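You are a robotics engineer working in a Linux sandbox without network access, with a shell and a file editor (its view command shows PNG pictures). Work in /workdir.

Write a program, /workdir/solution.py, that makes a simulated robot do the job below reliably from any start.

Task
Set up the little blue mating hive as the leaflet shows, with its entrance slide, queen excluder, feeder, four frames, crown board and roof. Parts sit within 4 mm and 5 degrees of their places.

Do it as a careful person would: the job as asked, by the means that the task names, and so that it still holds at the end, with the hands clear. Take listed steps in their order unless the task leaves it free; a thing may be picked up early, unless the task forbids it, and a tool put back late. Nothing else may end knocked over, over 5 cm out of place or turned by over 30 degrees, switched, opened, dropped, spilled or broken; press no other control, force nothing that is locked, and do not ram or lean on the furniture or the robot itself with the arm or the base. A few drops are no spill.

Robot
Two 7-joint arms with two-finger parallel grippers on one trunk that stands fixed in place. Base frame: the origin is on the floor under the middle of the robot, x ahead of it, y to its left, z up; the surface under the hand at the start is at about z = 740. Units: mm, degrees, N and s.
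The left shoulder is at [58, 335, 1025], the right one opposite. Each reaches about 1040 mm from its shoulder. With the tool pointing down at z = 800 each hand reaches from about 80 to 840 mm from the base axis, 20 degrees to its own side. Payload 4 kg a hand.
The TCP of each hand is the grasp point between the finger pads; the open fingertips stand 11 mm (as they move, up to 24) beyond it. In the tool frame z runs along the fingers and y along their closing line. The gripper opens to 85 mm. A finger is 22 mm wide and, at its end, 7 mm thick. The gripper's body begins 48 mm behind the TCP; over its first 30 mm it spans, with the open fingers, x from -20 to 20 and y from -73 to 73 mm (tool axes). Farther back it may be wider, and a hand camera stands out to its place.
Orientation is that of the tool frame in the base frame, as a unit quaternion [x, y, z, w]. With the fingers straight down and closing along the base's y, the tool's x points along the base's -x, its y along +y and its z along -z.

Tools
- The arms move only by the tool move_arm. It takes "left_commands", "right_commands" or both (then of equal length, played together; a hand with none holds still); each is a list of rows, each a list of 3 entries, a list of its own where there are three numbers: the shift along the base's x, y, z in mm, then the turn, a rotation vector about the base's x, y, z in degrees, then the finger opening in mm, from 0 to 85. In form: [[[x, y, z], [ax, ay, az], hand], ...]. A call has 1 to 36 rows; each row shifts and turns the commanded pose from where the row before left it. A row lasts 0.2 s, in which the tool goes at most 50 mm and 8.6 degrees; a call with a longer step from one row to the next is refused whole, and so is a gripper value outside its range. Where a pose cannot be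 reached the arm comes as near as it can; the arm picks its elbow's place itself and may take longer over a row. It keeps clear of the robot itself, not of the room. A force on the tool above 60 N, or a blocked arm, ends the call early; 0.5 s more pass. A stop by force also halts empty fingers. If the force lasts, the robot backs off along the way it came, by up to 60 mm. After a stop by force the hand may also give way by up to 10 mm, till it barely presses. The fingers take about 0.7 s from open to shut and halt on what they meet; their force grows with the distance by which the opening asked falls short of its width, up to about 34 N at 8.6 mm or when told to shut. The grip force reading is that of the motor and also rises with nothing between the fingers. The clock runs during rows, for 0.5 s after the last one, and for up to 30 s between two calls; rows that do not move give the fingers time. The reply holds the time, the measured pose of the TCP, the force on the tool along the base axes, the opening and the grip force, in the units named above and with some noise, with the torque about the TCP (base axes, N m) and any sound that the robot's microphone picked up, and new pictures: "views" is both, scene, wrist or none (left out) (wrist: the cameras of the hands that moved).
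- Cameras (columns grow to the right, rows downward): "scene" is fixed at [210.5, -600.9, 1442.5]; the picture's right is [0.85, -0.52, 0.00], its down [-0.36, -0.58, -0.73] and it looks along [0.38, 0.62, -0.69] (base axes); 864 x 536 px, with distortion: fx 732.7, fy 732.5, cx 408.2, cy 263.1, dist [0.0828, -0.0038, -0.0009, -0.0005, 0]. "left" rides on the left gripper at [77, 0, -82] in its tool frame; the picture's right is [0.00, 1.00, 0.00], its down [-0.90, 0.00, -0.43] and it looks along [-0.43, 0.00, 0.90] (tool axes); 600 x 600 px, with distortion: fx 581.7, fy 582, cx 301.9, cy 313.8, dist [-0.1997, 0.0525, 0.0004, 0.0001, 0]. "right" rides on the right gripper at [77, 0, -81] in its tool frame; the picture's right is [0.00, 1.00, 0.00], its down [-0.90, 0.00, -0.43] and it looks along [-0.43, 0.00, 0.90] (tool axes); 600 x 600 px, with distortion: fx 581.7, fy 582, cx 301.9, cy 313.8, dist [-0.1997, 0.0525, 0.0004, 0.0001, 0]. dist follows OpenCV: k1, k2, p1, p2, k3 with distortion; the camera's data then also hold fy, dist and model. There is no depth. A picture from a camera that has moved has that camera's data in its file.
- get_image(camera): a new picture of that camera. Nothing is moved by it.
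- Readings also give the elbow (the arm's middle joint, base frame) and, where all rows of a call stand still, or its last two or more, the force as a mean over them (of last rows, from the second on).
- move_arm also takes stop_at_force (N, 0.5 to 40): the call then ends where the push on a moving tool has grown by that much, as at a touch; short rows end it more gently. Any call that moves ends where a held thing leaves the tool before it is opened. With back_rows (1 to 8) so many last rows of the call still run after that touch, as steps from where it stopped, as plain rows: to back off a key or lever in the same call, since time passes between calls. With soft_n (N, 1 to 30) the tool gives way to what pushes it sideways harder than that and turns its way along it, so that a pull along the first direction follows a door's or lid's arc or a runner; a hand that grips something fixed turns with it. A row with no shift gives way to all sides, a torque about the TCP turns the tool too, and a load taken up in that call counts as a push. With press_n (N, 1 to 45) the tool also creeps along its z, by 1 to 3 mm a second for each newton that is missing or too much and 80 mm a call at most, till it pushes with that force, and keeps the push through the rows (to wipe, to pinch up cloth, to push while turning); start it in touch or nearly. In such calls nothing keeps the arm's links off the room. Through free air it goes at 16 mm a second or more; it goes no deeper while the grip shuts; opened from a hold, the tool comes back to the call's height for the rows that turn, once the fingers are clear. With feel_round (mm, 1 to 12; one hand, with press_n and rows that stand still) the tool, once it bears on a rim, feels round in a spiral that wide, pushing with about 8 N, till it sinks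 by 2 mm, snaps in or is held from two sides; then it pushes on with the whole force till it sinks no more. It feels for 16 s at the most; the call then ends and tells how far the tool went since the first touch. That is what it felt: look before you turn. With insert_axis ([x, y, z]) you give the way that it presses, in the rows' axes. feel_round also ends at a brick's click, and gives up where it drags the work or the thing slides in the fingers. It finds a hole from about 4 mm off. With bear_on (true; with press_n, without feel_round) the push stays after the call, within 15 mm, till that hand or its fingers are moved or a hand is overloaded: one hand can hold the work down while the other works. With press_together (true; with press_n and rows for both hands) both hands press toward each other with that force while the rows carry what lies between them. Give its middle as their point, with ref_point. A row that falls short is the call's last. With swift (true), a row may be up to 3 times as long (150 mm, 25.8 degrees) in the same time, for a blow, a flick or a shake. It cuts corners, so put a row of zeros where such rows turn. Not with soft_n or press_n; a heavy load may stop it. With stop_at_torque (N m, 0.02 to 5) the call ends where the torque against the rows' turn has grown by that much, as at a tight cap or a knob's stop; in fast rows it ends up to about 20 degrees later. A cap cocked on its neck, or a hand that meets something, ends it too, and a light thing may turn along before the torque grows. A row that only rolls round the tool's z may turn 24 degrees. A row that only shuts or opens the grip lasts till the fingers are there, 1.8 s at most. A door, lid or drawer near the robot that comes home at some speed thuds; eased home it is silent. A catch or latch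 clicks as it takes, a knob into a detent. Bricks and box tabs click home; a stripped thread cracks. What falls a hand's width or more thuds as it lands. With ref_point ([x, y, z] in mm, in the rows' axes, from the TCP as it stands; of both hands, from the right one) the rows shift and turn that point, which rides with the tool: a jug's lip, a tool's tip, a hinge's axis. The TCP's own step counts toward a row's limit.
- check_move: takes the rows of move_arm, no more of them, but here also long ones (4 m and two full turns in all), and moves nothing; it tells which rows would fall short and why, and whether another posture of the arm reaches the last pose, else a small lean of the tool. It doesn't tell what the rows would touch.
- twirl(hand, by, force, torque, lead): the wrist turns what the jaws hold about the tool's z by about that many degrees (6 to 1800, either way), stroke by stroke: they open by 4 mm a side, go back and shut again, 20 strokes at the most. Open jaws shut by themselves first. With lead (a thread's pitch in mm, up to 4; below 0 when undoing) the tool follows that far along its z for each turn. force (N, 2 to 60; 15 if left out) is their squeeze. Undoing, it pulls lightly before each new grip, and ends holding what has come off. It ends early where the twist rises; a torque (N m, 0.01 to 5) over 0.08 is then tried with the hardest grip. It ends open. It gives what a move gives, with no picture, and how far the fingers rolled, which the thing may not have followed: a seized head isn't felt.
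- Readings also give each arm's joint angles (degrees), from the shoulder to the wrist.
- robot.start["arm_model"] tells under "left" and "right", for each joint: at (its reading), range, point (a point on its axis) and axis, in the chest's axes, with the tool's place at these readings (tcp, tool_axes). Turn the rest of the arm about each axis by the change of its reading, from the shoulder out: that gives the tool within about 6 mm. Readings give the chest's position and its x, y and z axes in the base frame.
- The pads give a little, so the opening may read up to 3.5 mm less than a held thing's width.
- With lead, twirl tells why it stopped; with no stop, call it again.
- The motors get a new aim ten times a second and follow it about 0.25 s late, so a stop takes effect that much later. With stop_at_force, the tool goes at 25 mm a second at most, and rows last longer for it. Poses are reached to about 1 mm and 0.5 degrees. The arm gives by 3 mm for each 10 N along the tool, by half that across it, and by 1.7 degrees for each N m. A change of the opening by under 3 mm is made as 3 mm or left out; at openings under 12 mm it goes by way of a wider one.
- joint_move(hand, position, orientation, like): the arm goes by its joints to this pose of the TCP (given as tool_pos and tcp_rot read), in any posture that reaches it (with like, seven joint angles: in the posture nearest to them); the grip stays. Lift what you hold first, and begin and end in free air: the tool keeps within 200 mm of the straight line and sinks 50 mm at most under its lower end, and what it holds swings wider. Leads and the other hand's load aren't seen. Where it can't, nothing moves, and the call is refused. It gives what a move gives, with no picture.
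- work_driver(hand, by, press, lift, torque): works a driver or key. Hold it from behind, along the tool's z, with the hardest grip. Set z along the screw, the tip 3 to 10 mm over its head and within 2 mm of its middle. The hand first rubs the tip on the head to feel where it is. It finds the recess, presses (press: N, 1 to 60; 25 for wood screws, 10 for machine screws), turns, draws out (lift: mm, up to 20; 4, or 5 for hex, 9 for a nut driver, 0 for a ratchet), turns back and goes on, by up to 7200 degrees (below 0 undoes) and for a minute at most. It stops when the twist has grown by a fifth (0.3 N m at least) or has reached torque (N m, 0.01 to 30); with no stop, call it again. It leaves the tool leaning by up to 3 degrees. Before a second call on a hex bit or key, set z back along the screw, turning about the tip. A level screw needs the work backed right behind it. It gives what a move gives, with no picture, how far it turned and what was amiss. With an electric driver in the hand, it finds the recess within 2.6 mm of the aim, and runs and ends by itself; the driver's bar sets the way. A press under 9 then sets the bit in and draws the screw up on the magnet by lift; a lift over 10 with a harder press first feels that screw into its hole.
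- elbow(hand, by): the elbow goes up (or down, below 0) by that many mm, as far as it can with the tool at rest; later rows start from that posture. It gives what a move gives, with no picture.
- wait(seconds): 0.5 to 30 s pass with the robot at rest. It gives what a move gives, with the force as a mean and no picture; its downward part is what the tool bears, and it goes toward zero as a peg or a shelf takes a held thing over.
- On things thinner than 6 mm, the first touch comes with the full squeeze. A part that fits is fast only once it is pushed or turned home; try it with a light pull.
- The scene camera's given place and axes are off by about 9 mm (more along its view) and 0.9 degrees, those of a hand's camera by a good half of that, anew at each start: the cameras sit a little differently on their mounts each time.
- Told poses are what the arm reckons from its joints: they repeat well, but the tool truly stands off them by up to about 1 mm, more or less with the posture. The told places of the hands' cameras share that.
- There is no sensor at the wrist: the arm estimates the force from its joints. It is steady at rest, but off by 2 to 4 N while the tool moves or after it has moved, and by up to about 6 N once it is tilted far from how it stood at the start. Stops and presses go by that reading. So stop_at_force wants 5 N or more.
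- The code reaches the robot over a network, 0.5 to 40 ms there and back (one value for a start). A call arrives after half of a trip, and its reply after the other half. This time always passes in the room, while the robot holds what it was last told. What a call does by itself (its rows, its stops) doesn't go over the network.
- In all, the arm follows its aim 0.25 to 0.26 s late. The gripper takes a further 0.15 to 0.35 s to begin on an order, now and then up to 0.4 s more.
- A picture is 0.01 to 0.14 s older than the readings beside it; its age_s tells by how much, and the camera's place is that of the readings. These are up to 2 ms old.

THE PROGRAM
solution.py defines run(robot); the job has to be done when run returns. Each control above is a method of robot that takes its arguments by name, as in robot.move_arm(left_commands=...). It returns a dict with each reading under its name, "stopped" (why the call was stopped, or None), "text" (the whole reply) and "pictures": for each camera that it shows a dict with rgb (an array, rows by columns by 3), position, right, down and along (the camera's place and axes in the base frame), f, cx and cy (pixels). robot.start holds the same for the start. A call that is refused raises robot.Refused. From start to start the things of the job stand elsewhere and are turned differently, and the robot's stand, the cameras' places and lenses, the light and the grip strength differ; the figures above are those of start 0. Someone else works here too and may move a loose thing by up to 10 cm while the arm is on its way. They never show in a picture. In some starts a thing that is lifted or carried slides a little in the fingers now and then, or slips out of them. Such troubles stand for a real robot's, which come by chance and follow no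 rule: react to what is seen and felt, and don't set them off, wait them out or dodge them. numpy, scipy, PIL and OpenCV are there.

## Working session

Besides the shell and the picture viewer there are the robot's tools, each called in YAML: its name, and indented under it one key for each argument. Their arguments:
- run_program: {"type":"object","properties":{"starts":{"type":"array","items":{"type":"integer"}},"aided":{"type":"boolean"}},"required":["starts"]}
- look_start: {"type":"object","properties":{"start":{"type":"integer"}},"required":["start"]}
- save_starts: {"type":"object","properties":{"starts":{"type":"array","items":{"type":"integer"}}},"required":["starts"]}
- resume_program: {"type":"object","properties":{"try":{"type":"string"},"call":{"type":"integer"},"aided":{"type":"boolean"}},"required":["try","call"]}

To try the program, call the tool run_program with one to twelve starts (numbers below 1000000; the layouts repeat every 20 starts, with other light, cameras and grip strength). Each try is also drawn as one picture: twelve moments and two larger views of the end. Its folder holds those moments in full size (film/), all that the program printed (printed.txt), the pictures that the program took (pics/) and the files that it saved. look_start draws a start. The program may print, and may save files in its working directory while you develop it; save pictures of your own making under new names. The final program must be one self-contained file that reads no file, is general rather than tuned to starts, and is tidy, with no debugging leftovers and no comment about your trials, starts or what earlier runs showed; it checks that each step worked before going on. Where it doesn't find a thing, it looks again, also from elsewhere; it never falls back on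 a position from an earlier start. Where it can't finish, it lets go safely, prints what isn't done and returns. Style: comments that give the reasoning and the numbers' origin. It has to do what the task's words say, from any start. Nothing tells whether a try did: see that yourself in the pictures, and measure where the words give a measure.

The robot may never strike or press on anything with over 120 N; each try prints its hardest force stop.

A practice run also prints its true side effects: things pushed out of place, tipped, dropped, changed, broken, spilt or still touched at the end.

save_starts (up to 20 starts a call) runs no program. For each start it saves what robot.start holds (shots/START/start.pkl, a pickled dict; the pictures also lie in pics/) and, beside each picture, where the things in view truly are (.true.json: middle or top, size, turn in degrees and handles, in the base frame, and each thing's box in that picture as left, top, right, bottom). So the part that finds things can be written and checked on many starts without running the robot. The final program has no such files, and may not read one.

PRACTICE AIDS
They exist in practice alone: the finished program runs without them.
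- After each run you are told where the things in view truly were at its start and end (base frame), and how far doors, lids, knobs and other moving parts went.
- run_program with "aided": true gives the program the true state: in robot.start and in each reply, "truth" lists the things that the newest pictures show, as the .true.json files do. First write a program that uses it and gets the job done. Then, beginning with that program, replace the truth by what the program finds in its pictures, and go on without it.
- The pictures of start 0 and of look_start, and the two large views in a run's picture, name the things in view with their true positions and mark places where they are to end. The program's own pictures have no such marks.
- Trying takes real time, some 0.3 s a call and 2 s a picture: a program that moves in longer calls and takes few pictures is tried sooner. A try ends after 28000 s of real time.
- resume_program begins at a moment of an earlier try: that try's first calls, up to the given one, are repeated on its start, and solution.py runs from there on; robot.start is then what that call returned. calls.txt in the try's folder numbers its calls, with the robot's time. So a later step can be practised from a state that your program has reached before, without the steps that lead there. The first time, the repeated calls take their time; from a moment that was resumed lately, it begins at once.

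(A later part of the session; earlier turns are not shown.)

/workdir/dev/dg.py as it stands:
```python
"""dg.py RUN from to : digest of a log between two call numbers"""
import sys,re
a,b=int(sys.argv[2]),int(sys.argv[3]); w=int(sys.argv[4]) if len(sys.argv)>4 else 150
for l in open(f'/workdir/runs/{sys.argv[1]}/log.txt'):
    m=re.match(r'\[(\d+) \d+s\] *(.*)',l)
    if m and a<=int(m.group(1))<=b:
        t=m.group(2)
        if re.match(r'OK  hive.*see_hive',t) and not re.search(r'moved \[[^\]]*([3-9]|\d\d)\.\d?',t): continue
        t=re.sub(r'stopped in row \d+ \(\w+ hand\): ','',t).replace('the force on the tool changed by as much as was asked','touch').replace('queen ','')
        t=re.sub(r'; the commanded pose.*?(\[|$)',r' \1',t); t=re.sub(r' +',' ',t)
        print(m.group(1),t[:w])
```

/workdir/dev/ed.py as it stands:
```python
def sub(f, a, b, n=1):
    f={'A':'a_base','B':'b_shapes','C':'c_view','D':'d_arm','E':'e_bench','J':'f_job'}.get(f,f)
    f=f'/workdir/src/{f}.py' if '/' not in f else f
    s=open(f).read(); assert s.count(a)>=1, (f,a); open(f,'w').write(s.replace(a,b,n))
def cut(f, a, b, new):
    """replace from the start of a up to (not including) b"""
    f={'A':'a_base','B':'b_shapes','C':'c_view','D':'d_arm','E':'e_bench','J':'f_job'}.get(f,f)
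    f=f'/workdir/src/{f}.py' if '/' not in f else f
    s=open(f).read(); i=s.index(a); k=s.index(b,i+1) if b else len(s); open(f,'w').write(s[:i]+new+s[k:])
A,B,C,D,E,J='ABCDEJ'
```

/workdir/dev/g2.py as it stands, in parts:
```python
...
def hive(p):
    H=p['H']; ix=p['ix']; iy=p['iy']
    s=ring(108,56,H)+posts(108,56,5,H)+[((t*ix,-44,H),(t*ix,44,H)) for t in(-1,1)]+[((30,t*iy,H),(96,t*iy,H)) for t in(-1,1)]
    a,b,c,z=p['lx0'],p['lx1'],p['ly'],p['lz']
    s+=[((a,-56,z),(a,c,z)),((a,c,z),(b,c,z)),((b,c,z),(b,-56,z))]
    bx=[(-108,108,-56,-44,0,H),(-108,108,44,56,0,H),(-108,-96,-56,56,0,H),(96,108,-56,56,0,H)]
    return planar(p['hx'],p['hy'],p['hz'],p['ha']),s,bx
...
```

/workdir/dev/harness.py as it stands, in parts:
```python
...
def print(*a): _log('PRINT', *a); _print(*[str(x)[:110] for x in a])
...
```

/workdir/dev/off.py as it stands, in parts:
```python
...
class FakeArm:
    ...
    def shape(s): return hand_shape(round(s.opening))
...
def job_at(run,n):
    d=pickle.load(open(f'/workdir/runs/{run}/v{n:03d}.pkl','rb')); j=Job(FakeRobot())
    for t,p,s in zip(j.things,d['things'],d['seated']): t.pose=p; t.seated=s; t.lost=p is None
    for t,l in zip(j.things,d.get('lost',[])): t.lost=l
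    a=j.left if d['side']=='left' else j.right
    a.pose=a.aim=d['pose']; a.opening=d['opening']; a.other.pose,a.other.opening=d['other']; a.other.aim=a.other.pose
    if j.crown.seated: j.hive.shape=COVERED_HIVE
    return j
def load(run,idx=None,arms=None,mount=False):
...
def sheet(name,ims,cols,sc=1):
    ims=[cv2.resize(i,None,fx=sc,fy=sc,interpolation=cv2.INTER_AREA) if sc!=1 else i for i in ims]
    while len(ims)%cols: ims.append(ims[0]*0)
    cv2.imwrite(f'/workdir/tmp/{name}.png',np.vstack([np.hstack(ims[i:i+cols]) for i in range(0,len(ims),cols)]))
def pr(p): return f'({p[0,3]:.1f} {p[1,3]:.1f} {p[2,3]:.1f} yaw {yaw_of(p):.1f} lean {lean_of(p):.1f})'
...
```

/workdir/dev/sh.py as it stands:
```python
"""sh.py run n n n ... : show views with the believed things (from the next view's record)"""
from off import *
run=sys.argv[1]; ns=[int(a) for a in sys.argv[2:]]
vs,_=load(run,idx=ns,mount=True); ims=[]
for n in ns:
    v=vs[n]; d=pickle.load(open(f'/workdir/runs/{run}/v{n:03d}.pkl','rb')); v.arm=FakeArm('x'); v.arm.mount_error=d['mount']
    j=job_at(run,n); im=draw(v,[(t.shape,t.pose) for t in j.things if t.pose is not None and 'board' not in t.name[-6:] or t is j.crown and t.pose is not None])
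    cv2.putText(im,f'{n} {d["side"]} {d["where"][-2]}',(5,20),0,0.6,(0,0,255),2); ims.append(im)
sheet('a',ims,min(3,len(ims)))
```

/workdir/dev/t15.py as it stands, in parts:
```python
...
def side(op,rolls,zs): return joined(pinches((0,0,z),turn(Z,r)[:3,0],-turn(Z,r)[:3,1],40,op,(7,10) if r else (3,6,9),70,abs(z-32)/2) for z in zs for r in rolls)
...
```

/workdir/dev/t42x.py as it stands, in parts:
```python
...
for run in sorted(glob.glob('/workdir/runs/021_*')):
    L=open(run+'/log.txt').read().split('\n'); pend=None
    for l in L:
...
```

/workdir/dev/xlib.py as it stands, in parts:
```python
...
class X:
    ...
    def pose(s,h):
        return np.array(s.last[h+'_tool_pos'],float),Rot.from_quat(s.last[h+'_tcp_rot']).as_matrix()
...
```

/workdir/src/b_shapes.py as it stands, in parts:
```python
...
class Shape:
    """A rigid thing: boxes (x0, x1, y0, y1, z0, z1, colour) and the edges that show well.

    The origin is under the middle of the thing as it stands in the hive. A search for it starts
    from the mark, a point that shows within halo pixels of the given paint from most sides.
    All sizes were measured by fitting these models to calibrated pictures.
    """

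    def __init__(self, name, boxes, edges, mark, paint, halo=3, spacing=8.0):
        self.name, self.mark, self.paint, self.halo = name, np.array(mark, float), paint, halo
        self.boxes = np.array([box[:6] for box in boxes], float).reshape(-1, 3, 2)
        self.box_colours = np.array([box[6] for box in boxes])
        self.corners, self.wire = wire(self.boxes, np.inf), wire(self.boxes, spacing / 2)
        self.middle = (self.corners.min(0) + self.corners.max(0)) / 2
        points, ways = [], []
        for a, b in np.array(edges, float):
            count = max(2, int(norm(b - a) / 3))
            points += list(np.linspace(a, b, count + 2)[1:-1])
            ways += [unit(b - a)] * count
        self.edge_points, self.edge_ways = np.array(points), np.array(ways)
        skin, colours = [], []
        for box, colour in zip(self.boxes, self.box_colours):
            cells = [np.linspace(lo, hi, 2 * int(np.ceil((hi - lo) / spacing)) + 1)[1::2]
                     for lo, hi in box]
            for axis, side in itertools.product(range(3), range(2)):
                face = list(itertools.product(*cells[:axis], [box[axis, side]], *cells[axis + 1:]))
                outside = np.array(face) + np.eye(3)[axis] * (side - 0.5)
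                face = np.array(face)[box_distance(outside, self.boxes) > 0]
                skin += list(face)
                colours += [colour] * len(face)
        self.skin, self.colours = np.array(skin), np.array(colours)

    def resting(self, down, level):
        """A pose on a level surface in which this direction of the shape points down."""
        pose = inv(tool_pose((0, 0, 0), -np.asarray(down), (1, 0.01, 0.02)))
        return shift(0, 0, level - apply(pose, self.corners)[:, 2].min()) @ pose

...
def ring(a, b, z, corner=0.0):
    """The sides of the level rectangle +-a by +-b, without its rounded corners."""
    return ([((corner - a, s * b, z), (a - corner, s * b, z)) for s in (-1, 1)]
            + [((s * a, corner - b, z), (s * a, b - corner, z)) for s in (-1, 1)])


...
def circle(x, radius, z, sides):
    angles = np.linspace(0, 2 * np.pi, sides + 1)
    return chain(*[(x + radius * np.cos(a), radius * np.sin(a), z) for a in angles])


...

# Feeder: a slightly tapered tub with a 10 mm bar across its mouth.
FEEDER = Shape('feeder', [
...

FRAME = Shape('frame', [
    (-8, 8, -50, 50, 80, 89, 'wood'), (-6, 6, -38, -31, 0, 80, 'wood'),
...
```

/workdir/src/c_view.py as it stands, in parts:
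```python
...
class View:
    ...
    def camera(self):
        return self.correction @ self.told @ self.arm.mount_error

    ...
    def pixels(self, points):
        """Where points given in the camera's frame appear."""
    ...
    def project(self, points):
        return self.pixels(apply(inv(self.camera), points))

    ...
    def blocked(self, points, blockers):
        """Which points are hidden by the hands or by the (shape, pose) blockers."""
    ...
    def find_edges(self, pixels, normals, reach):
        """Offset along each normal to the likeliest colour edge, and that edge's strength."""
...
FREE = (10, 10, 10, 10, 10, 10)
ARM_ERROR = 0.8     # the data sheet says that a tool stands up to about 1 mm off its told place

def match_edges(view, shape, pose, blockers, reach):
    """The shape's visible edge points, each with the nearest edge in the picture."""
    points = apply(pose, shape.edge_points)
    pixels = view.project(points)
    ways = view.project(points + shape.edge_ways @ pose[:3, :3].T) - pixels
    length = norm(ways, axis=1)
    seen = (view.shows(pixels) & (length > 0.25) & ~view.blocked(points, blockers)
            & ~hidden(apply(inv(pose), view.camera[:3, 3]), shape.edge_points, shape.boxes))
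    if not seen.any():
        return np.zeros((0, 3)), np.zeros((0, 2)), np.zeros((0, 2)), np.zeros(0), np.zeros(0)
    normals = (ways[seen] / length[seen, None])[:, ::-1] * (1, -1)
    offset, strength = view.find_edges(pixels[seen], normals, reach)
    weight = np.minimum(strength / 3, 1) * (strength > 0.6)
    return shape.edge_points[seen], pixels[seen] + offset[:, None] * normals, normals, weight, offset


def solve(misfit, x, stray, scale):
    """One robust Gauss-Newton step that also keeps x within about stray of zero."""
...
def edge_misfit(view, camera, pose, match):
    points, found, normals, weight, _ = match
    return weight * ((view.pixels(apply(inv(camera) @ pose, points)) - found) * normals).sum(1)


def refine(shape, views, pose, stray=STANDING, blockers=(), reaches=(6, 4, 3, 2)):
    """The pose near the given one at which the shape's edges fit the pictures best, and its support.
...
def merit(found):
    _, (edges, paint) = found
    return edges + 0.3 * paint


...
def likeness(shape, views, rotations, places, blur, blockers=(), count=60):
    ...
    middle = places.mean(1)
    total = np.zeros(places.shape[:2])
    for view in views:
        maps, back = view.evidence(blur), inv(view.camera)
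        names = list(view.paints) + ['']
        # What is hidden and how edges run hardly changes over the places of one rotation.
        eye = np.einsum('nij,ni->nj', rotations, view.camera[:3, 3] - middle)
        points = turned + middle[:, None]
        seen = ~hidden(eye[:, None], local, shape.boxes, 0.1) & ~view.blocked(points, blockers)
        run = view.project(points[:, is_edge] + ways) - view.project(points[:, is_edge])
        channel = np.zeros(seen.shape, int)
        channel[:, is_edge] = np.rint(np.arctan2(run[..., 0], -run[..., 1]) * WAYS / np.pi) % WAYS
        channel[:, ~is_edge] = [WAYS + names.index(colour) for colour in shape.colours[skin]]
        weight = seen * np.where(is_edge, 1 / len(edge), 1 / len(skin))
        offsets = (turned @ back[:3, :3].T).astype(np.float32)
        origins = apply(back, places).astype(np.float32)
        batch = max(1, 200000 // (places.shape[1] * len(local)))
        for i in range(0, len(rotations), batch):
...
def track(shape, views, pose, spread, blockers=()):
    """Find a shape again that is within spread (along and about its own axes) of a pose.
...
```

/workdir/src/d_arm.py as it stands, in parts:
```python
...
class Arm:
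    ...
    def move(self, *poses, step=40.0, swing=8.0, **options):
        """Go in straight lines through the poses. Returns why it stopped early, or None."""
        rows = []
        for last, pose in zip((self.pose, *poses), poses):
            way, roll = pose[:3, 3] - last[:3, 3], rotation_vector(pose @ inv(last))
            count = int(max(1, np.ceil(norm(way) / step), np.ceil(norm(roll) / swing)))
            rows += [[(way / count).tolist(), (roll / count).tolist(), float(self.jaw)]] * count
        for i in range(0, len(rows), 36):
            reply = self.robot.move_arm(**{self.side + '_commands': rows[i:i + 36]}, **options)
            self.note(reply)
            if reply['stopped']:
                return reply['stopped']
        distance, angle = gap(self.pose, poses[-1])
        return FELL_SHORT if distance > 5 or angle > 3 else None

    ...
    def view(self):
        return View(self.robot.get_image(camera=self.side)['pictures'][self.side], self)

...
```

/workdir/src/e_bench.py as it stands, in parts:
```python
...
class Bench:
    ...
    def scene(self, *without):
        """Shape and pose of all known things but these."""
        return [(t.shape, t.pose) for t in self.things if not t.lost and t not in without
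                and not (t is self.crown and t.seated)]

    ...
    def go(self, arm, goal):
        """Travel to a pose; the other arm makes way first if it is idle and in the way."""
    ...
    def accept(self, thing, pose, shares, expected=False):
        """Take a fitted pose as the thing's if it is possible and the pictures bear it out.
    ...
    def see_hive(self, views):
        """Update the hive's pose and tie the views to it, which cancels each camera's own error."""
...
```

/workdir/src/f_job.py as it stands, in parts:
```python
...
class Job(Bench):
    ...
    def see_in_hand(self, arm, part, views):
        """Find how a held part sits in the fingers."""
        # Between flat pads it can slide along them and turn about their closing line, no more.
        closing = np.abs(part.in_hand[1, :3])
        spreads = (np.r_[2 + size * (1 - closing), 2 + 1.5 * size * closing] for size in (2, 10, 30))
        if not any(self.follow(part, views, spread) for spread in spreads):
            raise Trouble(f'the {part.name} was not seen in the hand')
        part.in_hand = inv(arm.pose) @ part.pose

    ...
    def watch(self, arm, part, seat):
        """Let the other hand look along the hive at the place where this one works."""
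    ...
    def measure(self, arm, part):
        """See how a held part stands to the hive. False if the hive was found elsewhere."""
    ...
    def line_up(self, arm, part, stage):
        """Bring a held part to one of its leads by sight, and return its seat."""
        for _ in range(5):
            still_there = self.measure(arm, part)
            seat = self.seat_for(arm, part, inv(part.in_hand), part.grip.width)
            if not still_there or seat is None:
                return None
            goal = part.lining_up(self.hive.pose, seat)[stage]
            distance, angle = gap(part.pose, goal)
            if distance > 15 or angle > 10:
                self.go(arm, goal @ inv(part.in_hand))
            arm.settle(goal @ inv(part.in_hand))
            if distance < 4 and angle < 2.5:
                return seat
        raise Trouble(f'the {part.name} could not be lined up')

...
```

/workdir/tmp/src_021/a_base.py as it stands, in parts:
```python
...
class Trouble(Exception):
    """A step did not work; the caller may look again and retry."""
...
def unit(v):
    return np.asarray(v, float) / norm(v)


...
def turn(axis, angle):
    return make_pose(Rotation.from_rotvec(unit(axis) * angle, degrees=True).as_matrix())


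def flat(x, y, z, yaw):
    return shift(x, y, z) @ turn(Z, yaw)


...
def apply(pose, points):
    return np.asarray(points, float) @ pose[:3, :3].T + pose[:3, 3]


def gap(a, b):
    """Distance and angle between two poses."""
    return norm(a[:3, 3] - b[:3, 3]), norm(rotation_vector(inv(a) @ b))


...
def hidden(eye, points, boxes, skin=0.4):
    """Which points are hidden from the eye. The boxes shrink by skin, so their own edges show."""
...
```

View /workdir/tmp/a.png

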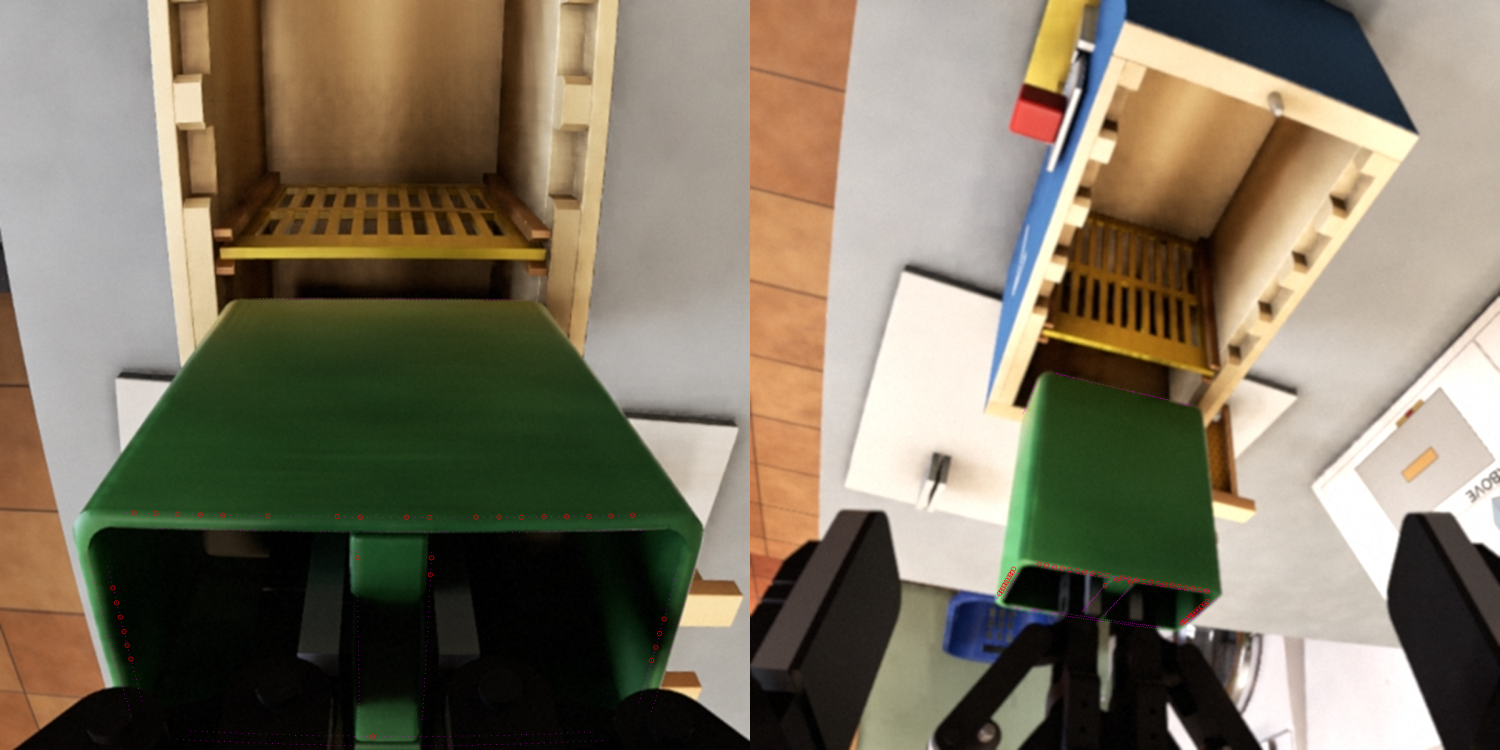

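```bash
cd /workdir/dev && python3 - <<'E'
from ed import *
sub(B,'''    from the mark, a point that shows within halo pixels of the given paint from most sides.
''','''    from the mark, a point that shows within halo pixels of the given paint from most sides.
    An edge is given by its ends; a rounded edge also by the outward directions of its two sides.
''')
sub(B,'''        points, ways = [], []
        for a, b in np.array(edges, float):
            count = max(2, int(norm(b - a) / 3))
            points += list(np.linspace(a, b, count + 2)[1:-1])
            ways += [unit(b - a)] * count
        self.edge_points, self.edge_ways = np.array(points), np.array(ways)
''','''        rows = []
        for edge in edges:
            a, b, *sides = np.array([*edge, 0 * X, 0 * X][:4])
            count = max(2, int(norm(b - a) / 3))
            rows += [(point, unit(b - a), *sides) for point in np.linspace(a, b, count + 2)[1:-1]]
        self.edge_points, self.edge_ways, *self.edge_sides = np.moveaxis(rows, 1, 0)
''')
sub(B,'''    def resting(self, down''','''    def showing(self, eye, pick=slice(None)):
        """Which edge points show. A rounded edge shows only where just one side faces the eye."""
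        points = self.edge_points[pick]
        one, two = (((eye - points) * side[pick]).sum(-1) for side in self.edge_sides)
        return np.where(one == 0, ~hidden(eye, points, self.boxes), one * two < 0)

    def resting(self, down''')
cut(B,"# Feeder: a slightly","FRAME = Shape",'''# Feeder: a slightly tapered tub with a 10 mm bar across its mouth. Its lip and corners are rounded.
FEEDER_OUTLINE = [(a, b, Z, unit(np.add(a, b) * (1, 1, 0))) for a, b in ring(23.1, 42.3, 96, 5)]
for angle in range(0, 360, 30):
    first, out, last = (turn(Z, angle + more)[:3, 0] for more in (0, 15, 30))
    FEEDER_OUTLINE.append((np.sign(out) * (15.3, 34.6, 0) + 5.5 * out + 4 * Z,
                           np.sign(out) * (17.6, 36.8, 0) + 5.5 * out + 92 * Z, first - Z / 40, last - Z / 40))
FEEDER = Shape('feeder', [
    (-22.8, -21, -38, 38, 50, 96, 'green'), (21, 22.8, -38, 38, 50, 96, 'green'),
    (-19, 19, -42, -40, 50, 96, 'green'), (-19, 19, 40, 42, 50, 96, 'green'),
    (-21, 21, -5, 5, 66, 95.5, 'green'), (-20.8, 20.8, -40.1, 40.1, 0, 50, 'green')],
    FEEDER_OUTLINE + ring(20.7, 39.7, 96, 5) + ring(20.8, 40.1, 1, 5)
    + [((-19, y, 95.5), (19, y, 95.5)) for y in (-5, 5)], (0, 0, 93), 'green', halo=7)

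''')
sub(C,"""            & ~hidden(apply(inv(pose), view.camera[:3, 3]), shape.edge_points, shape.boxes))""","""            & shape.showing(apply(inv(pose), view.camera[:3, 3])))""")
sub(C,"""        seen = ~hidden(eye[:, None], local, shape.boxes, 0.1) & ~view.blocked(points, blockers)
""","""        seen = np.c_[shape.showing(eye[:, None], edge), ~hidden(eye[:, None], shape.skin[skin], shape.boxes, 0.1)]
        seen &= ~view.blocked(points, blockers)
""")
E
cat > t49.py <<'E'
"""fit feeder sizes on in-hand and survey views"""
from off import *
import re, off
def model(p):
    tx,ty,bx,by,r,ix,iy,lx,ly,lz=p
    O=[(a,b,Z,unit(np.add(a,b)*(1,1,0))) for a,b in ring(lx,ly,lz,5)]
    for angle in range(0,360,30):
        first,out,last=(turn(Z,angle+m)[:3,0] for m in (0,15,30))
        O.append((np.sign(out)*(bx-r,by-r,0)+r*out+4*Z,np.sign(out)*(tx-r,ty-r,0)+r*out+92*Z,first-Z/40,last-Z/40))
    s=Shape('f',[(*b.ravel(),'green') for b in FEEDER.boxes],O+ring(ix,iy,96,5)+ring(20.8,40.1,1,5)+[((-19,y,95.5),(19,y,95.5)) for y in (-5,5)],(0,0,93),'green')
    return s
sets=[]
for run in sorted(glob.glob('/workdir/runs/022_*')):
    r=os.path.basename(run); L=open(run+'/log.txt').read()
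    for m in re.findall(r'OK  feeder \((\S+) (\S+) (\S+) y(\S+) l(\S+)\) (\S+)/(\S+) .*?v(\d+) (survey|spot|<genexpr>)',L)[:2]:
        n=int(m[7]); ns=[n-2,n-1,n] if n==10 else [n-1,n]
        vs,_=load(r,idx=ns,mount=True); j=job_at(r,n+1)
        sets.append((r,n,[vs[i] for i in ns],flat(*map(float,m[:4])),j.scene(j.feeder),m[5]))
p=np.array([23.1,42.3,20.8,40.1,5.5,20.7,39.7,23.1,42.3,96]); 
for it in range(3):
    S=model(p); M=[]; out=[]
    for r,n,vs,P,bl,old in sets:
        Q,s=refine(S,vs,P,(2,2,2,1.5,1.5,1.5),bl); out.append(f'{old}>{s[0]:.2f}')
        for v in vs:
            q,_=refine(S,[v],Q,(1,1,1,.2,.2,.2),bl,(3,2)); mt=match_edges(v,S,q,bl,3)
            idx=[np.argmin(norm(S.edge_points-x,axis=1)) for x in mt[0]]; M.append((v,q,mt,idx))
    print(p.round(2).tolist(),' '.join(out))
    def mis(x):
        s=model(p+x)
        if len(s.edge_points)!=len(S.edge_points): s=S
        return np.concatenate([edge_misfit(v,v.camera,q,(s.edge_points[idx],*mt[1:])) for v,q,mt,idx in M])
    p=p+solve(mis,np.zeros(len(p)),np.full(len(p),1.0),0.7)
print(p.round(2).tolist())
E
python3 t49.py
```

```text
[23.1, 42.3, 20.8, 40.1, 5.5, 20.7, 39.7, 23.1, 42.3, 96.0] 0.95>0.95 0.75>0.79 0.90>0.91 0.79>0.82 0.95>0.97 0.76>0.73 0.97>0.97 0.92>0.92 0.80>0.85 0.92>0.92 0.74>0.82 0.92>0.93 0.70>0.82 0.91>0.89 0.93>0.95 0.69>0.65 0.97>0.97 0.81>0.71 0.97>0.95 0.71>0.87 0.97>0.97 0.79>0.85
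[23.32, 42.34, 20.88, 40.2, 5.39, 20.69, 39.68, 23.23, 42.22, 95.79] 0.95>0.96 0.75>0.79 0.90>0.90 0.79>0.87 0.95>0.97 0.76>0.72 0.97>0.97 0.92>0.93 0.80>0.91 0.92>0.92 0.74>0.88 0.92>0.92 0.70>0.86 0.91>0.90 0.93>0.95 0.69>0.69 0.97>0.97 0.81>0.73 0.97>0.94 0.71>0.90 0.97>0.97 0.79>0.90
[23.34, 42.36, 20.95, 40.29, 5.31, 20.67, 39.67, 23.27, 42.19, 95.75] 0.95>0.96 0.75>0.81 0.90>0.90 0.79>0.88 0.95>0.97 0.76>0.72 0.97>0.97 0.92>0.93 0.80>0.91 0.92>0.93 0.74>0.86 0.92>0.93 0.70>0.86 0.91>0.90 0.93>0.95 0.69>0.69 0.97>0.96 0.81>0.74 0.97>0.95 0.71>0.91 0.97>0.97 0.79>0.89
[23.34, 42.36, 20.99, 40.35, 5.27, 20.67, 39.67, 23.29, 42.2, 95.71]
```

```bash
cd /workdir/dev && python3 - <<'E'
from ed import *
sub(B,"ring(23.1, 42.3, 96, 5)]","ring(23.3, 42.2, 95.7, 5)]")
sub(B,"(15.3, 34.6, 0) + 5.5 * out","(15.7, 35, 0) + 5.3 * out")
sub(B,"(17.6, 36.8, 0) + 5.5 * out","(18, 37.1, 0) + 5.3 * out")
E
cat > t48.py <<'E'
from off import *
import re
ims=[]
for run in sorted(glob.glob('/workdir/runs/022_*')):
    r=os.path.basename(run); L=open(run+'/log.txt').read()
    for m in re.findall(r'OK  feeder \((\S+) (\S+) (\S+) y(\S+) l(\S+)\) (\S+)/(\S+) .*?v(\d+) (<genexpr>)',L)[:1]:
        n=int(m[7]); ns=[n-1,n]; vs,_=load(r,idx=ns,mount=True); j=job_at(r,n+1); bl=j.scene(j.feeder)
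        Q,s=refine(FEEDER,[vs[i] for i in ns],flat(*map(float,m[:4])),(2,2,2,1.5,1.5,1.5),bl)
        if s[0]>0.78 or len(ims)>=6: continue
        for n in ns:
            v=vs[n]; q,s=refine(FEEDER,[v],Q,(1,1,1,.2,.2,.2),bl,(3,2)); print(r,n,pr(q),np.round(s,2).tolist())
            im=cv2.resize(v.raw[...,::-1],None,fx=1,fy=1).copy()
            pts,found,nor,w,off=match_edges(v,FEEDER,q,bl,4)
            for p,ok in zip(v.project(apply(q,pts)),(w>0)&(abs(off)<1.7)):
                cv2.circle(im,tuple((p+.5).astype(int).tolist()),1 if ok else 2,(255,255,0) if ok else (0,0,255),-1)
            ims.append(im)
sheet('a',ims[::2]+ims[1::2],len(ims)//2,0.9)
E
python3 t48.py
```

```text
022_start20 76 (541.1 30.1 865.0 yaw 90.3 lean 0.1) [0.85, 0.58]
022_start20 77 (539.9 29.8 865.2 yaw 90.1 lean 0.2) [0.84, 0.89]
022_start22 35 (477.1 -96.7 866.2 yaw 91.5 lean 0.3) [0.58, 0.55]
022_start22 36 (476.1 -96.7 866.5 yaw 91.5 lean 0.3) [0.83, 0.89]
022_start28 37 (568.8 14.1 865.8 yaw 90.3 lean 0.4) [0.5, 0.52]
022_start28 38 (568.3 15.4 865.2 yaw 90.3 lean 0.3) [0.87, 0.88]
```

View /workdir/tmp/a.png

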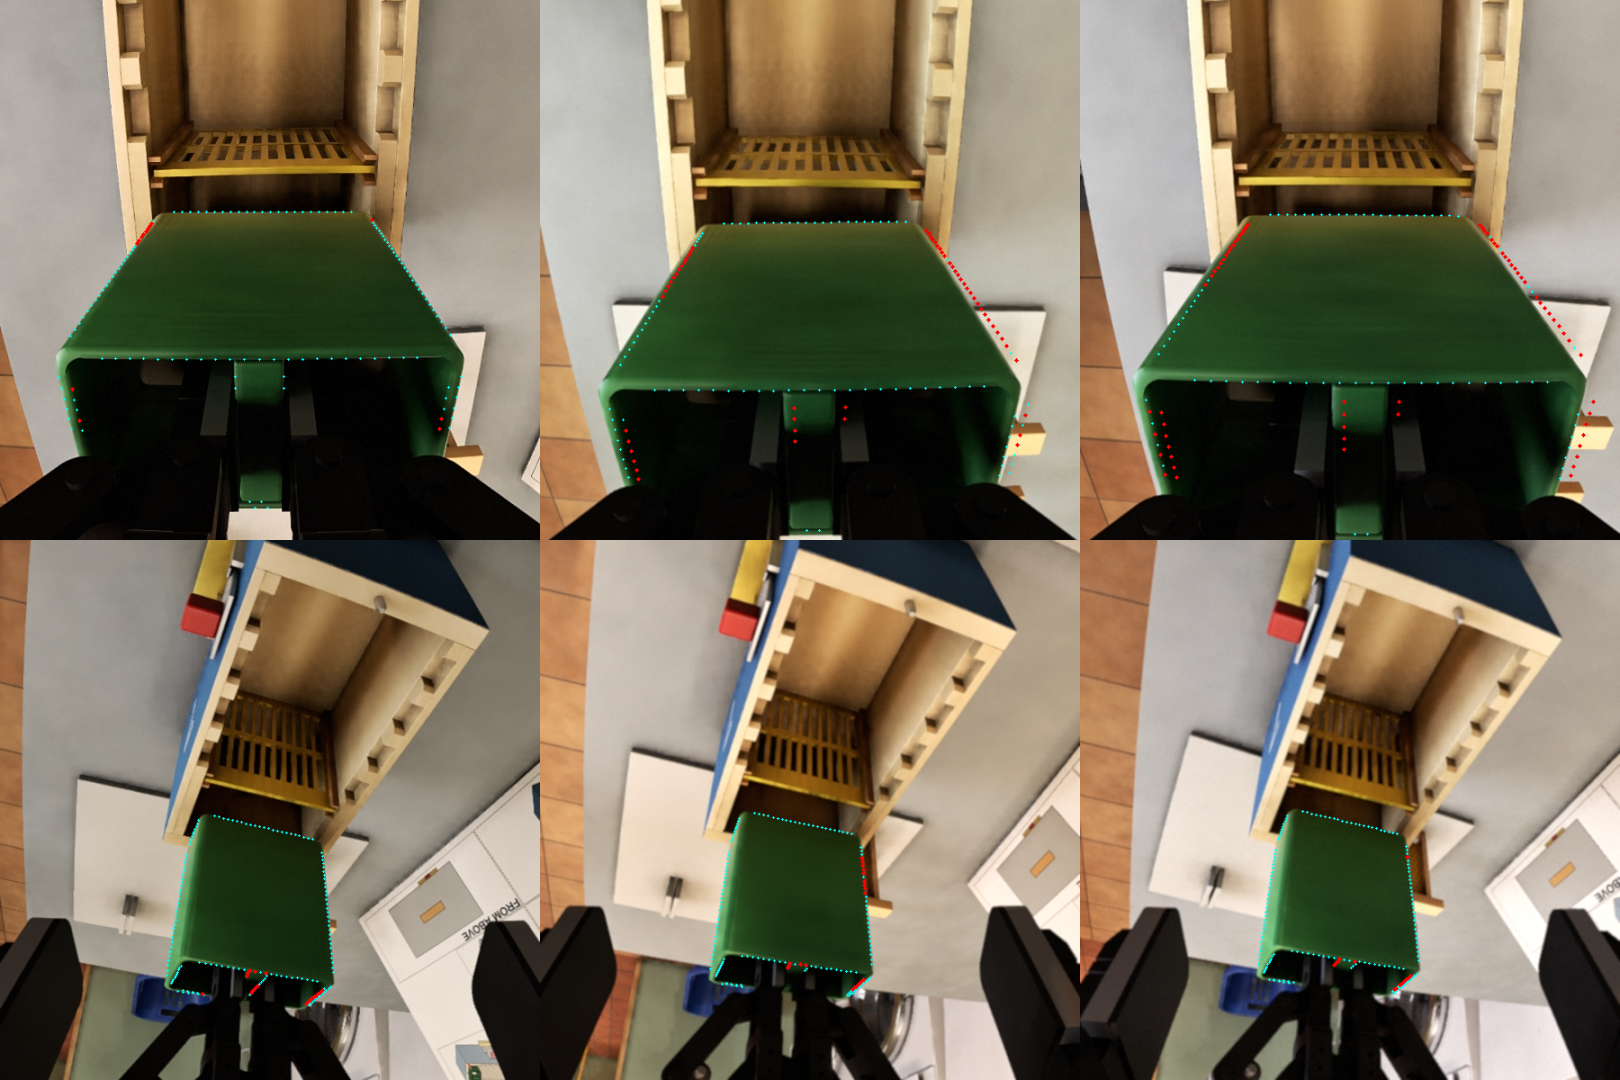

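```bash
cd /workdir/dev && python3 - <<'E'
from ed import *
sub(C,'''    offset, strength = view.find_edges(pixels[seen], normals, reach)
    weight = np.minimum(strength / 3, 1) * (strength > 0.6)
    return shape.edge_points[seen], pixels[seen] + offset[:, None] * normals, normals, weight, offset
''','''    # Pixels count as if seen from 250 mm: close by, an error of 1 mm would put an edge out of reach.
    zoom = np.clip(250 / np.median(norm(points[seen] - view.camera[:3, 3], axis=1)), 1, ZOOM)
    offset, strength = view.find_edges(pixels[seen], normals, round(reach * zoom))
    weight = np.minimum(strength / 3, 1) * (strength > 0.6)
    return (shape.edge_points[seen], pixels[seen] + offset[:, None] * normals, normals,
            weight / zoom, offset / zoom)
''')
sub(C,"ARM_ERROR = 0.8 ","ZOOM = 2.5\nARM_ERROR = 0.8 ")
E
cat > t50.py <<'E'
"""replay measure() on logged line-up views, old and new"""
from off import *
import off,re
res=collections.defaultdict(list)
for run in sorted(glob.glob(f'/workdir/runs/{sys.argv[3]}_*'))[int(sys.argv[1])::int(sys.argv[2])]:
    r=os.path.basename(run); D=[pickle.load(open(f,'rb')) for f in sorted(glob.glob(run+'/v[0-9]*.pkl'))]
    idx=[i for i,d in enumerate(D) if 'measure' in d['where']][::2]
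    for n in idx:
        out=[]
        for zoom in (1,2.5):
            off.ZOOM=zoom
            vs,_=load(r,idx=[n,n+1],mount=True); views=[vs[n],vs[n+1]]; j=job_at(r,n)
            arm=j.left if D[n]['side']=='left' else j.right
            part=min([p for p in j.parts if not p.seated],key=lambda p:norm(apply(p.pose,p.shape.mark)-arm.pose[:3,3]))
            part.in_hand=inv(arm.pose)@part.pose; arm.load=part; before=part.pose; j.find=lambda *a:None
            try: j.see_hive(views); j.see_in_hand(arm,part,views)
            except Trouble: part.edges=0
            rel=inv(j.hive.pose)@part.pose
            off.ZOOM=1; bl=j.scene(part)
            sh=[refine(part.shape,[v],part.pose,(.8,.8,.8,.01,.01,.01),bl,(6,3,2))[1][0] for v in views]
            out.append((rel,part.edges,sh,gap(before,part.pose)))
        (a,ea,sa,ga),(b,eb,sb,gb)=out
        d=np.abs(apply(a,part.shape.corners)-apply(b,part.shape.corners))[:,:2].max()
        res[part.name].append((ea,eb,*sa,*sb,d))
        if d>1.0 or eb<0.75: print(r,n,part.name,f'{ea:.2f} {eb:.2f}',np.round(sa,2).tolist(),np.round(sb,2).tolist(),f'd {d:.1f} moved {ga[0]:.1f}/{ga[1]:.1f} {gb[0]:.1f}/{gb[1]:.1f}',flush=True)
for k,v in res.items(): print(k,len(v),np.mean(v,0).round(2).tolist(),np.min(v,0)[:2].round(2).tolist())
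E
(python3 t50.py 0 2 022 > ../tmp/o0.txt 2>&1 & python3 t50.py 1 2 022 > ../tmp/o1.txt 2>&1; wait); cat ../tmp/o0.txt ../tmp/o1.txt
```

```text
022_start20 110 frame 0.67 0.71 [0.67, 0.62] [0.63, 0.63] d 0.5 moved 5.7/2.3 5.5/2.0
022_start20 112 frame 0.70 0.73 [0.51, 0.72] [0.53, 0.72] d 0.2 moved 10.3/2.7 10.3/2.6
022_start24 30 queen excluder 0.89 0.93 [0.91, 0.85] [0.88, 0.87] d 1.1 moved 1.2/0.3 1.7/1.0
entrance slide 13 [0.86, 0.89, 0.84, 0.8, 0.84, 0.8, 0.15] [0.8, 0.82]
queen excluder 6 [0.92, 0.93, 0.92, 0.88, 0.91, 0.88, 0.26] [0.89, 0.91]
feeder 10 [0.89, 0.91, 0.86, 0.87, 0.86, 0.87, 0.09] [0.86, 0.89]
frame 27 [0.91, 0.93, 0.81, 0.85, 0.79, 0.85, 0.23] [0.67, 0.71]
crown board 7 [0.9, 0.89, 0.85, 0.89, 0.85, 0.88, 0.37] [0.8, 0.8]
roof 8 [0.87, 0.89, 0.63, 0.88, 0.58, 0.88, 0.46] [0.8, 0.85]
022_start25 62 crown board 0.96 0.91 [0.89, 0.96] [0.72, 0.95] d 1.2 moved 2.0/0.9 1.2/0.6
entrance slide 9 [0.86, 0.87, 0.84, 0.79, 0.84, 0.79, 0.18] [0.81, 0.8]
queen excluder 4 [0.91, 0.93, 0.88, 0.89, 0.85, 0.9, 0.31] [0.9, 0.91]
feeder 5 [0.89, 0.92, 0.87, 0.87, 0.87, 0.87, 0.11] [0.87, 0.9]
frame 20 [0.92, 0.94, 0.77, 0.89, 0.76, 0.89, 0.25] [0.86, 0.83]
crown board 5 [0.91, 0.92, 0.78, 0.9, 0.75, 0.91, 0.59] [0.83, 0.86]
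roof 4 [0.9, 0.91, 0.71, 0.9, 0.72, 0.9, 0.24] [0.87, 0.87]
```

```bash
cd /workdir/dev && sed -i '/^ZOOM = 2.5$/d; s/, 1, ZOOM)/, 1, 2.5)/' ../src/c_view.py && python3 dg.py 022_start20 476 525 170 | grep -vE '^[0-9]+ no .*spot$'; python3 sh.py 022_start20 110 112 114 111 113 115; python3 -c "
import cv2; a=cv2.imread('/workdir/tmp/a.png'); cv2.imwrite('/workdir/tmp/a.png',cv2.resize(a,None,fx=.8,fy=.8,interpolation=cv2.INTER_AREA))"
```

```text
483 shut_on frame opening 15.8 F[ 0.1 2.1 -0.5] 0.0cpu
489 OK frame (535.5 113.3 866.6 y-91.2 l1.7) 0.67/0.89 moved [ 1.5 -5.4 0.8] [-0.7 -1.7 -1.5] v111 <genexpr>
493 OK frame (530.8 116.8 864.7 y-86.6 l2.1) 0.72/0.95 moved [ 0.2 -9.7 -0.9] [1.8 1. 2.9] v113 <genexpr>
500 OK frame (543.4 115.6 863.0 y90.2 l2.3) 0.85/0.98 moved [-1.3 -3.5 -3.2] [ 1.8 0.4 -0.6] v115 <genexpr>
505 OK frame (540.2 117.6 866.6 y90.9 l0.3) 0.85/0.98 moved [-0.1 0.5 0.4] [-0. 0.1 0.2] v117 <genexpr>
523 OK frame (543.0 108.5 758.8 y90.4 l5.5) 0.92/0.97 moved [-7.6 -2.8 -2.2] [ 2.2 5. -0.3] v119 check_seat
523 check_seat frame SEATED=True [(array([-7.8, -2.4, -2.2]), array([ 2.2, 5. , -0.2]))] 2.3cpu
523 choose_grip frame right grip[15] w16 at [ 0. 0. 100.8] z[0.0, 0.0, -1.0] lean 0 0.1cpu
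525 swing_to right True 0.0cpu
```

View /workdir/tmp/a.png

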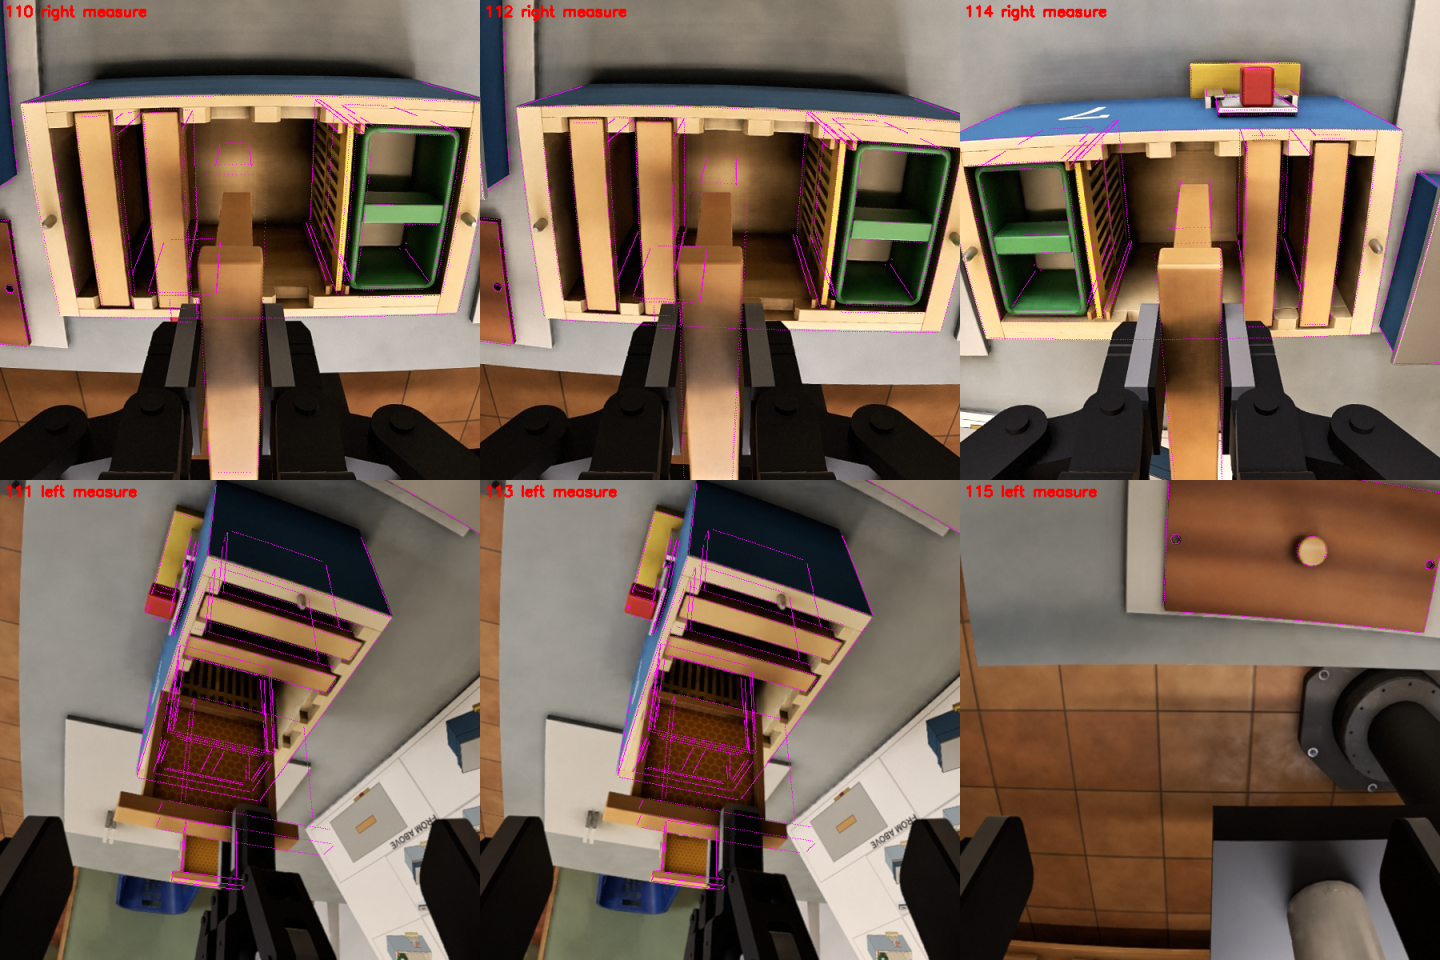

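```bash
cd /workdir/dev && python3 - <<'E'
from ed import *
cut(J,"        spreads = (np.r_[2 + size","        part.in_hand = inv(arm.pose) @ part.pose",'''        found = []
        for size in (2, 10, 18, 30):
            spread = np.r_[2 + size * (1 - closing), 2 + 1.5 * size * closing]
            found.append(track(part.shape, views, part.pose, spread, self.scene(part)))
            if found[-1][1][0] > 0.85:
                break
        # A wider search has to do clearly better, as it has more ways to agree by chance.
        best = np.argmax([merit(fit) - 0.02 * i for i, fit in enumerate(found)])
        if not self.accept(part, *found[best], expected=True):
            raise Trouble(f'the {part.name} was not seen in the hand')
''')
sub(J,'''                self.go(arm, goal @ inv(part.in_hand))
            arm.settle''','''                self.go(arm, goal @ inv(part.in_hand))
                self.watch(arm, part, seat)
            arm.settle''')
E
sed -i 's/for zoom in (1,2.5):/for zoom in (1,):/; s/(a,ea,sa,ga),(b,eb,sb,gb)=out/(a,ea,sa,ga),(b,eb,sb,gb)=out*2/; s/if d>1.0 or eb<0.75/if ga[0]>3 or eb<0.8/' t50.py; (python3 t50.py 0 2 022 > ../tmp/o0.txt 2>&1 & python3 t50.py 1 2 022 > ../tmp/o1.txt 2>&1; wait); cat ../tmp/o0.txt ../tmp/o1.txt | grep ^022
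```

```text
022_start20 44 entrance slide 0.82 0.82 [0.89, 0.7] [0.89, 0.7] d 0.0 moved 5.1/4.1 5.1/4.1
022_start20 110 frame 0.88 0.88 [0.9, 0.84] [0.9, 0.84] d 0.0 moved 21.0/1.0 21.0/1.0
022_start20 112 frame 0.90 0.90 [0.87, 0.88] [0.87, 0.88] d 0.0 moved 15.4/2.5 15.4/2.5
022_start20 114 frame 0.88 0.88 [0.88, 0.0] [0.88, 0.0] d 0.0 moved 5.0/2.2 5.0/2.2
022_start20 143 roof 0.88 0.88 [0.76, 0.88] [0.76, 0.88] d 0.0 moved 5.5/0.7 5.5/0.7
022_start24 60 crown board 0.80 0.80 [0.87, 0.76] [0.87, 0.76] d 0.0 moved 5.8/5.1 5.8/5.1
022_start28 41 feeder 0.92 0.92 [0.92, 0.87] [0.92, 0.87] d 0.0 moved 4.2/2.2 4.2/2.2
022_start30 19 entrance slide 0.91 0.91 [0.92, 0.83] [0.92, 0.83] d 0.0 moved 3.2/0.6 3.2/0.6
022_start21 60 frame 0.85 0.85 [0.85, 0.0] [0.85, 0.0] d 0.0 moved 17.0/11.3 17.0/11.3
022_start31 30 entrance slide 0.86 0.86 [0.83, 0.82] [0.83, 0.82] d 0.0 moved 7.3/3.9 7.3/3.9
022_start31 44 feeder 0.93 0.93 [0.93, 0.88] [0.93, 0.88] d 0.0 moved 4.8/0.3 4.8/0.3
022_start31 73 frame 0.94 0.94 [0.81, 0.93] [0.81, 0.93] d 0.0 moved 5.4/4.3 5.4/4.3
```

```bash
cd /workdir/dev && grep -n -B6 -A5 " v61 " ../runs/022_start21/log.txt | cut -c1-200; python3 sh.py 022_start21 60 61;  python3 -c "
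import cv2; a=cv2.imread('/workdir/tmp/a.png'); cv2.imwrite('/workdir/tmp/a.png',cv2.resize(a,None,fx=.7,fy=.7,interpolation=cv2.INTER_AREA))"
```

```text
81-[231 508s] check_seat frame SEATED=True [(array([ 5.7, -0.4,  1. ]), array([ 0.2, -3.5,  0.2]))] 2.7cpu
82-[231 508s] choose_grip frame right grip[15] w16 at [  0.    0.  100.8] z[0.0, 0.0, -1.0] lean 1 0.0cpu
83-[233 514s]     OK  frame (618.8 -126.0 747.2 y-88.5 l0.6) 0.88/0.97 moved [ 0.5 -0.8  0.3] [-0.1  0.1  0.1] v57 last_look
84-[241 523s] shut_on frame opening 16.1 F[-0.2 -0.5  1.9] 0.0cpu
85-[246 530s]     OK  hive (540.2 103.7 739.9 y-89.8 l0.1) 0.91/0.41 moved [ 0.2 -0.3 -0.1] [-0.1  0.1 -0. ] v59 see_hive
86-[246 530s]     OK  frame (538.7 149.5 864.9 y-89.8 l1.0) 0.90/0.96 moved [-0.9 -0.9 -1.2] [-0.3  0.5  0.1] v59 <genexpr>
87:[253 546s]     OK  hive (540.5 103.2 740.0 y-89.8 l0.1) 0.88/0.44 moved [0.5 0.4 0. ] [-0.1  0.1 -0. ] v61 see_hive
88:[253 546s]     OK  frame (537.8 149.4 864.9 y90.0 l0.5) 0.86/0.97 moved [-0.   0.5 -0.8] [ 0.1  0.1 -0.2] v61 <genexpr>
89-[271 570s]     OK  hive (540.3 103.5 739.9 y-89.8 l0.2) 0.91/0.46 moved [-0.3 -0.2 -0.1] [-0.1  0.1  0. ] v63 see_hive
90-[271 570s]     OK  frame (540.3 143.1 761.0 y89.9 l4.2) 0.92/0.97 moved [-5.1  0.1  0. ] [-1.2  4.1 -0.2] v63 check_seat
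91-[271 570s] check_seat frame SEATED=True [(array([-5.5, -0.1,  0. ]), array([-1.2,  4.1, -0.2]))] 2.0cpu
92-[271 570s] choose_grip frame right grip[15] w16 at [  0.    0.  100.8] z[0.0, 0.0, -1.0] lean 0 0.0cpu
93-[273 579s]     OK  frame (620.3 -174.6 747.5 y-88.5 l0.2) 0.90/0.98 moved [ 0.3 -0.3  0. ] [0.  0.1 0.1] v64 last_look
```

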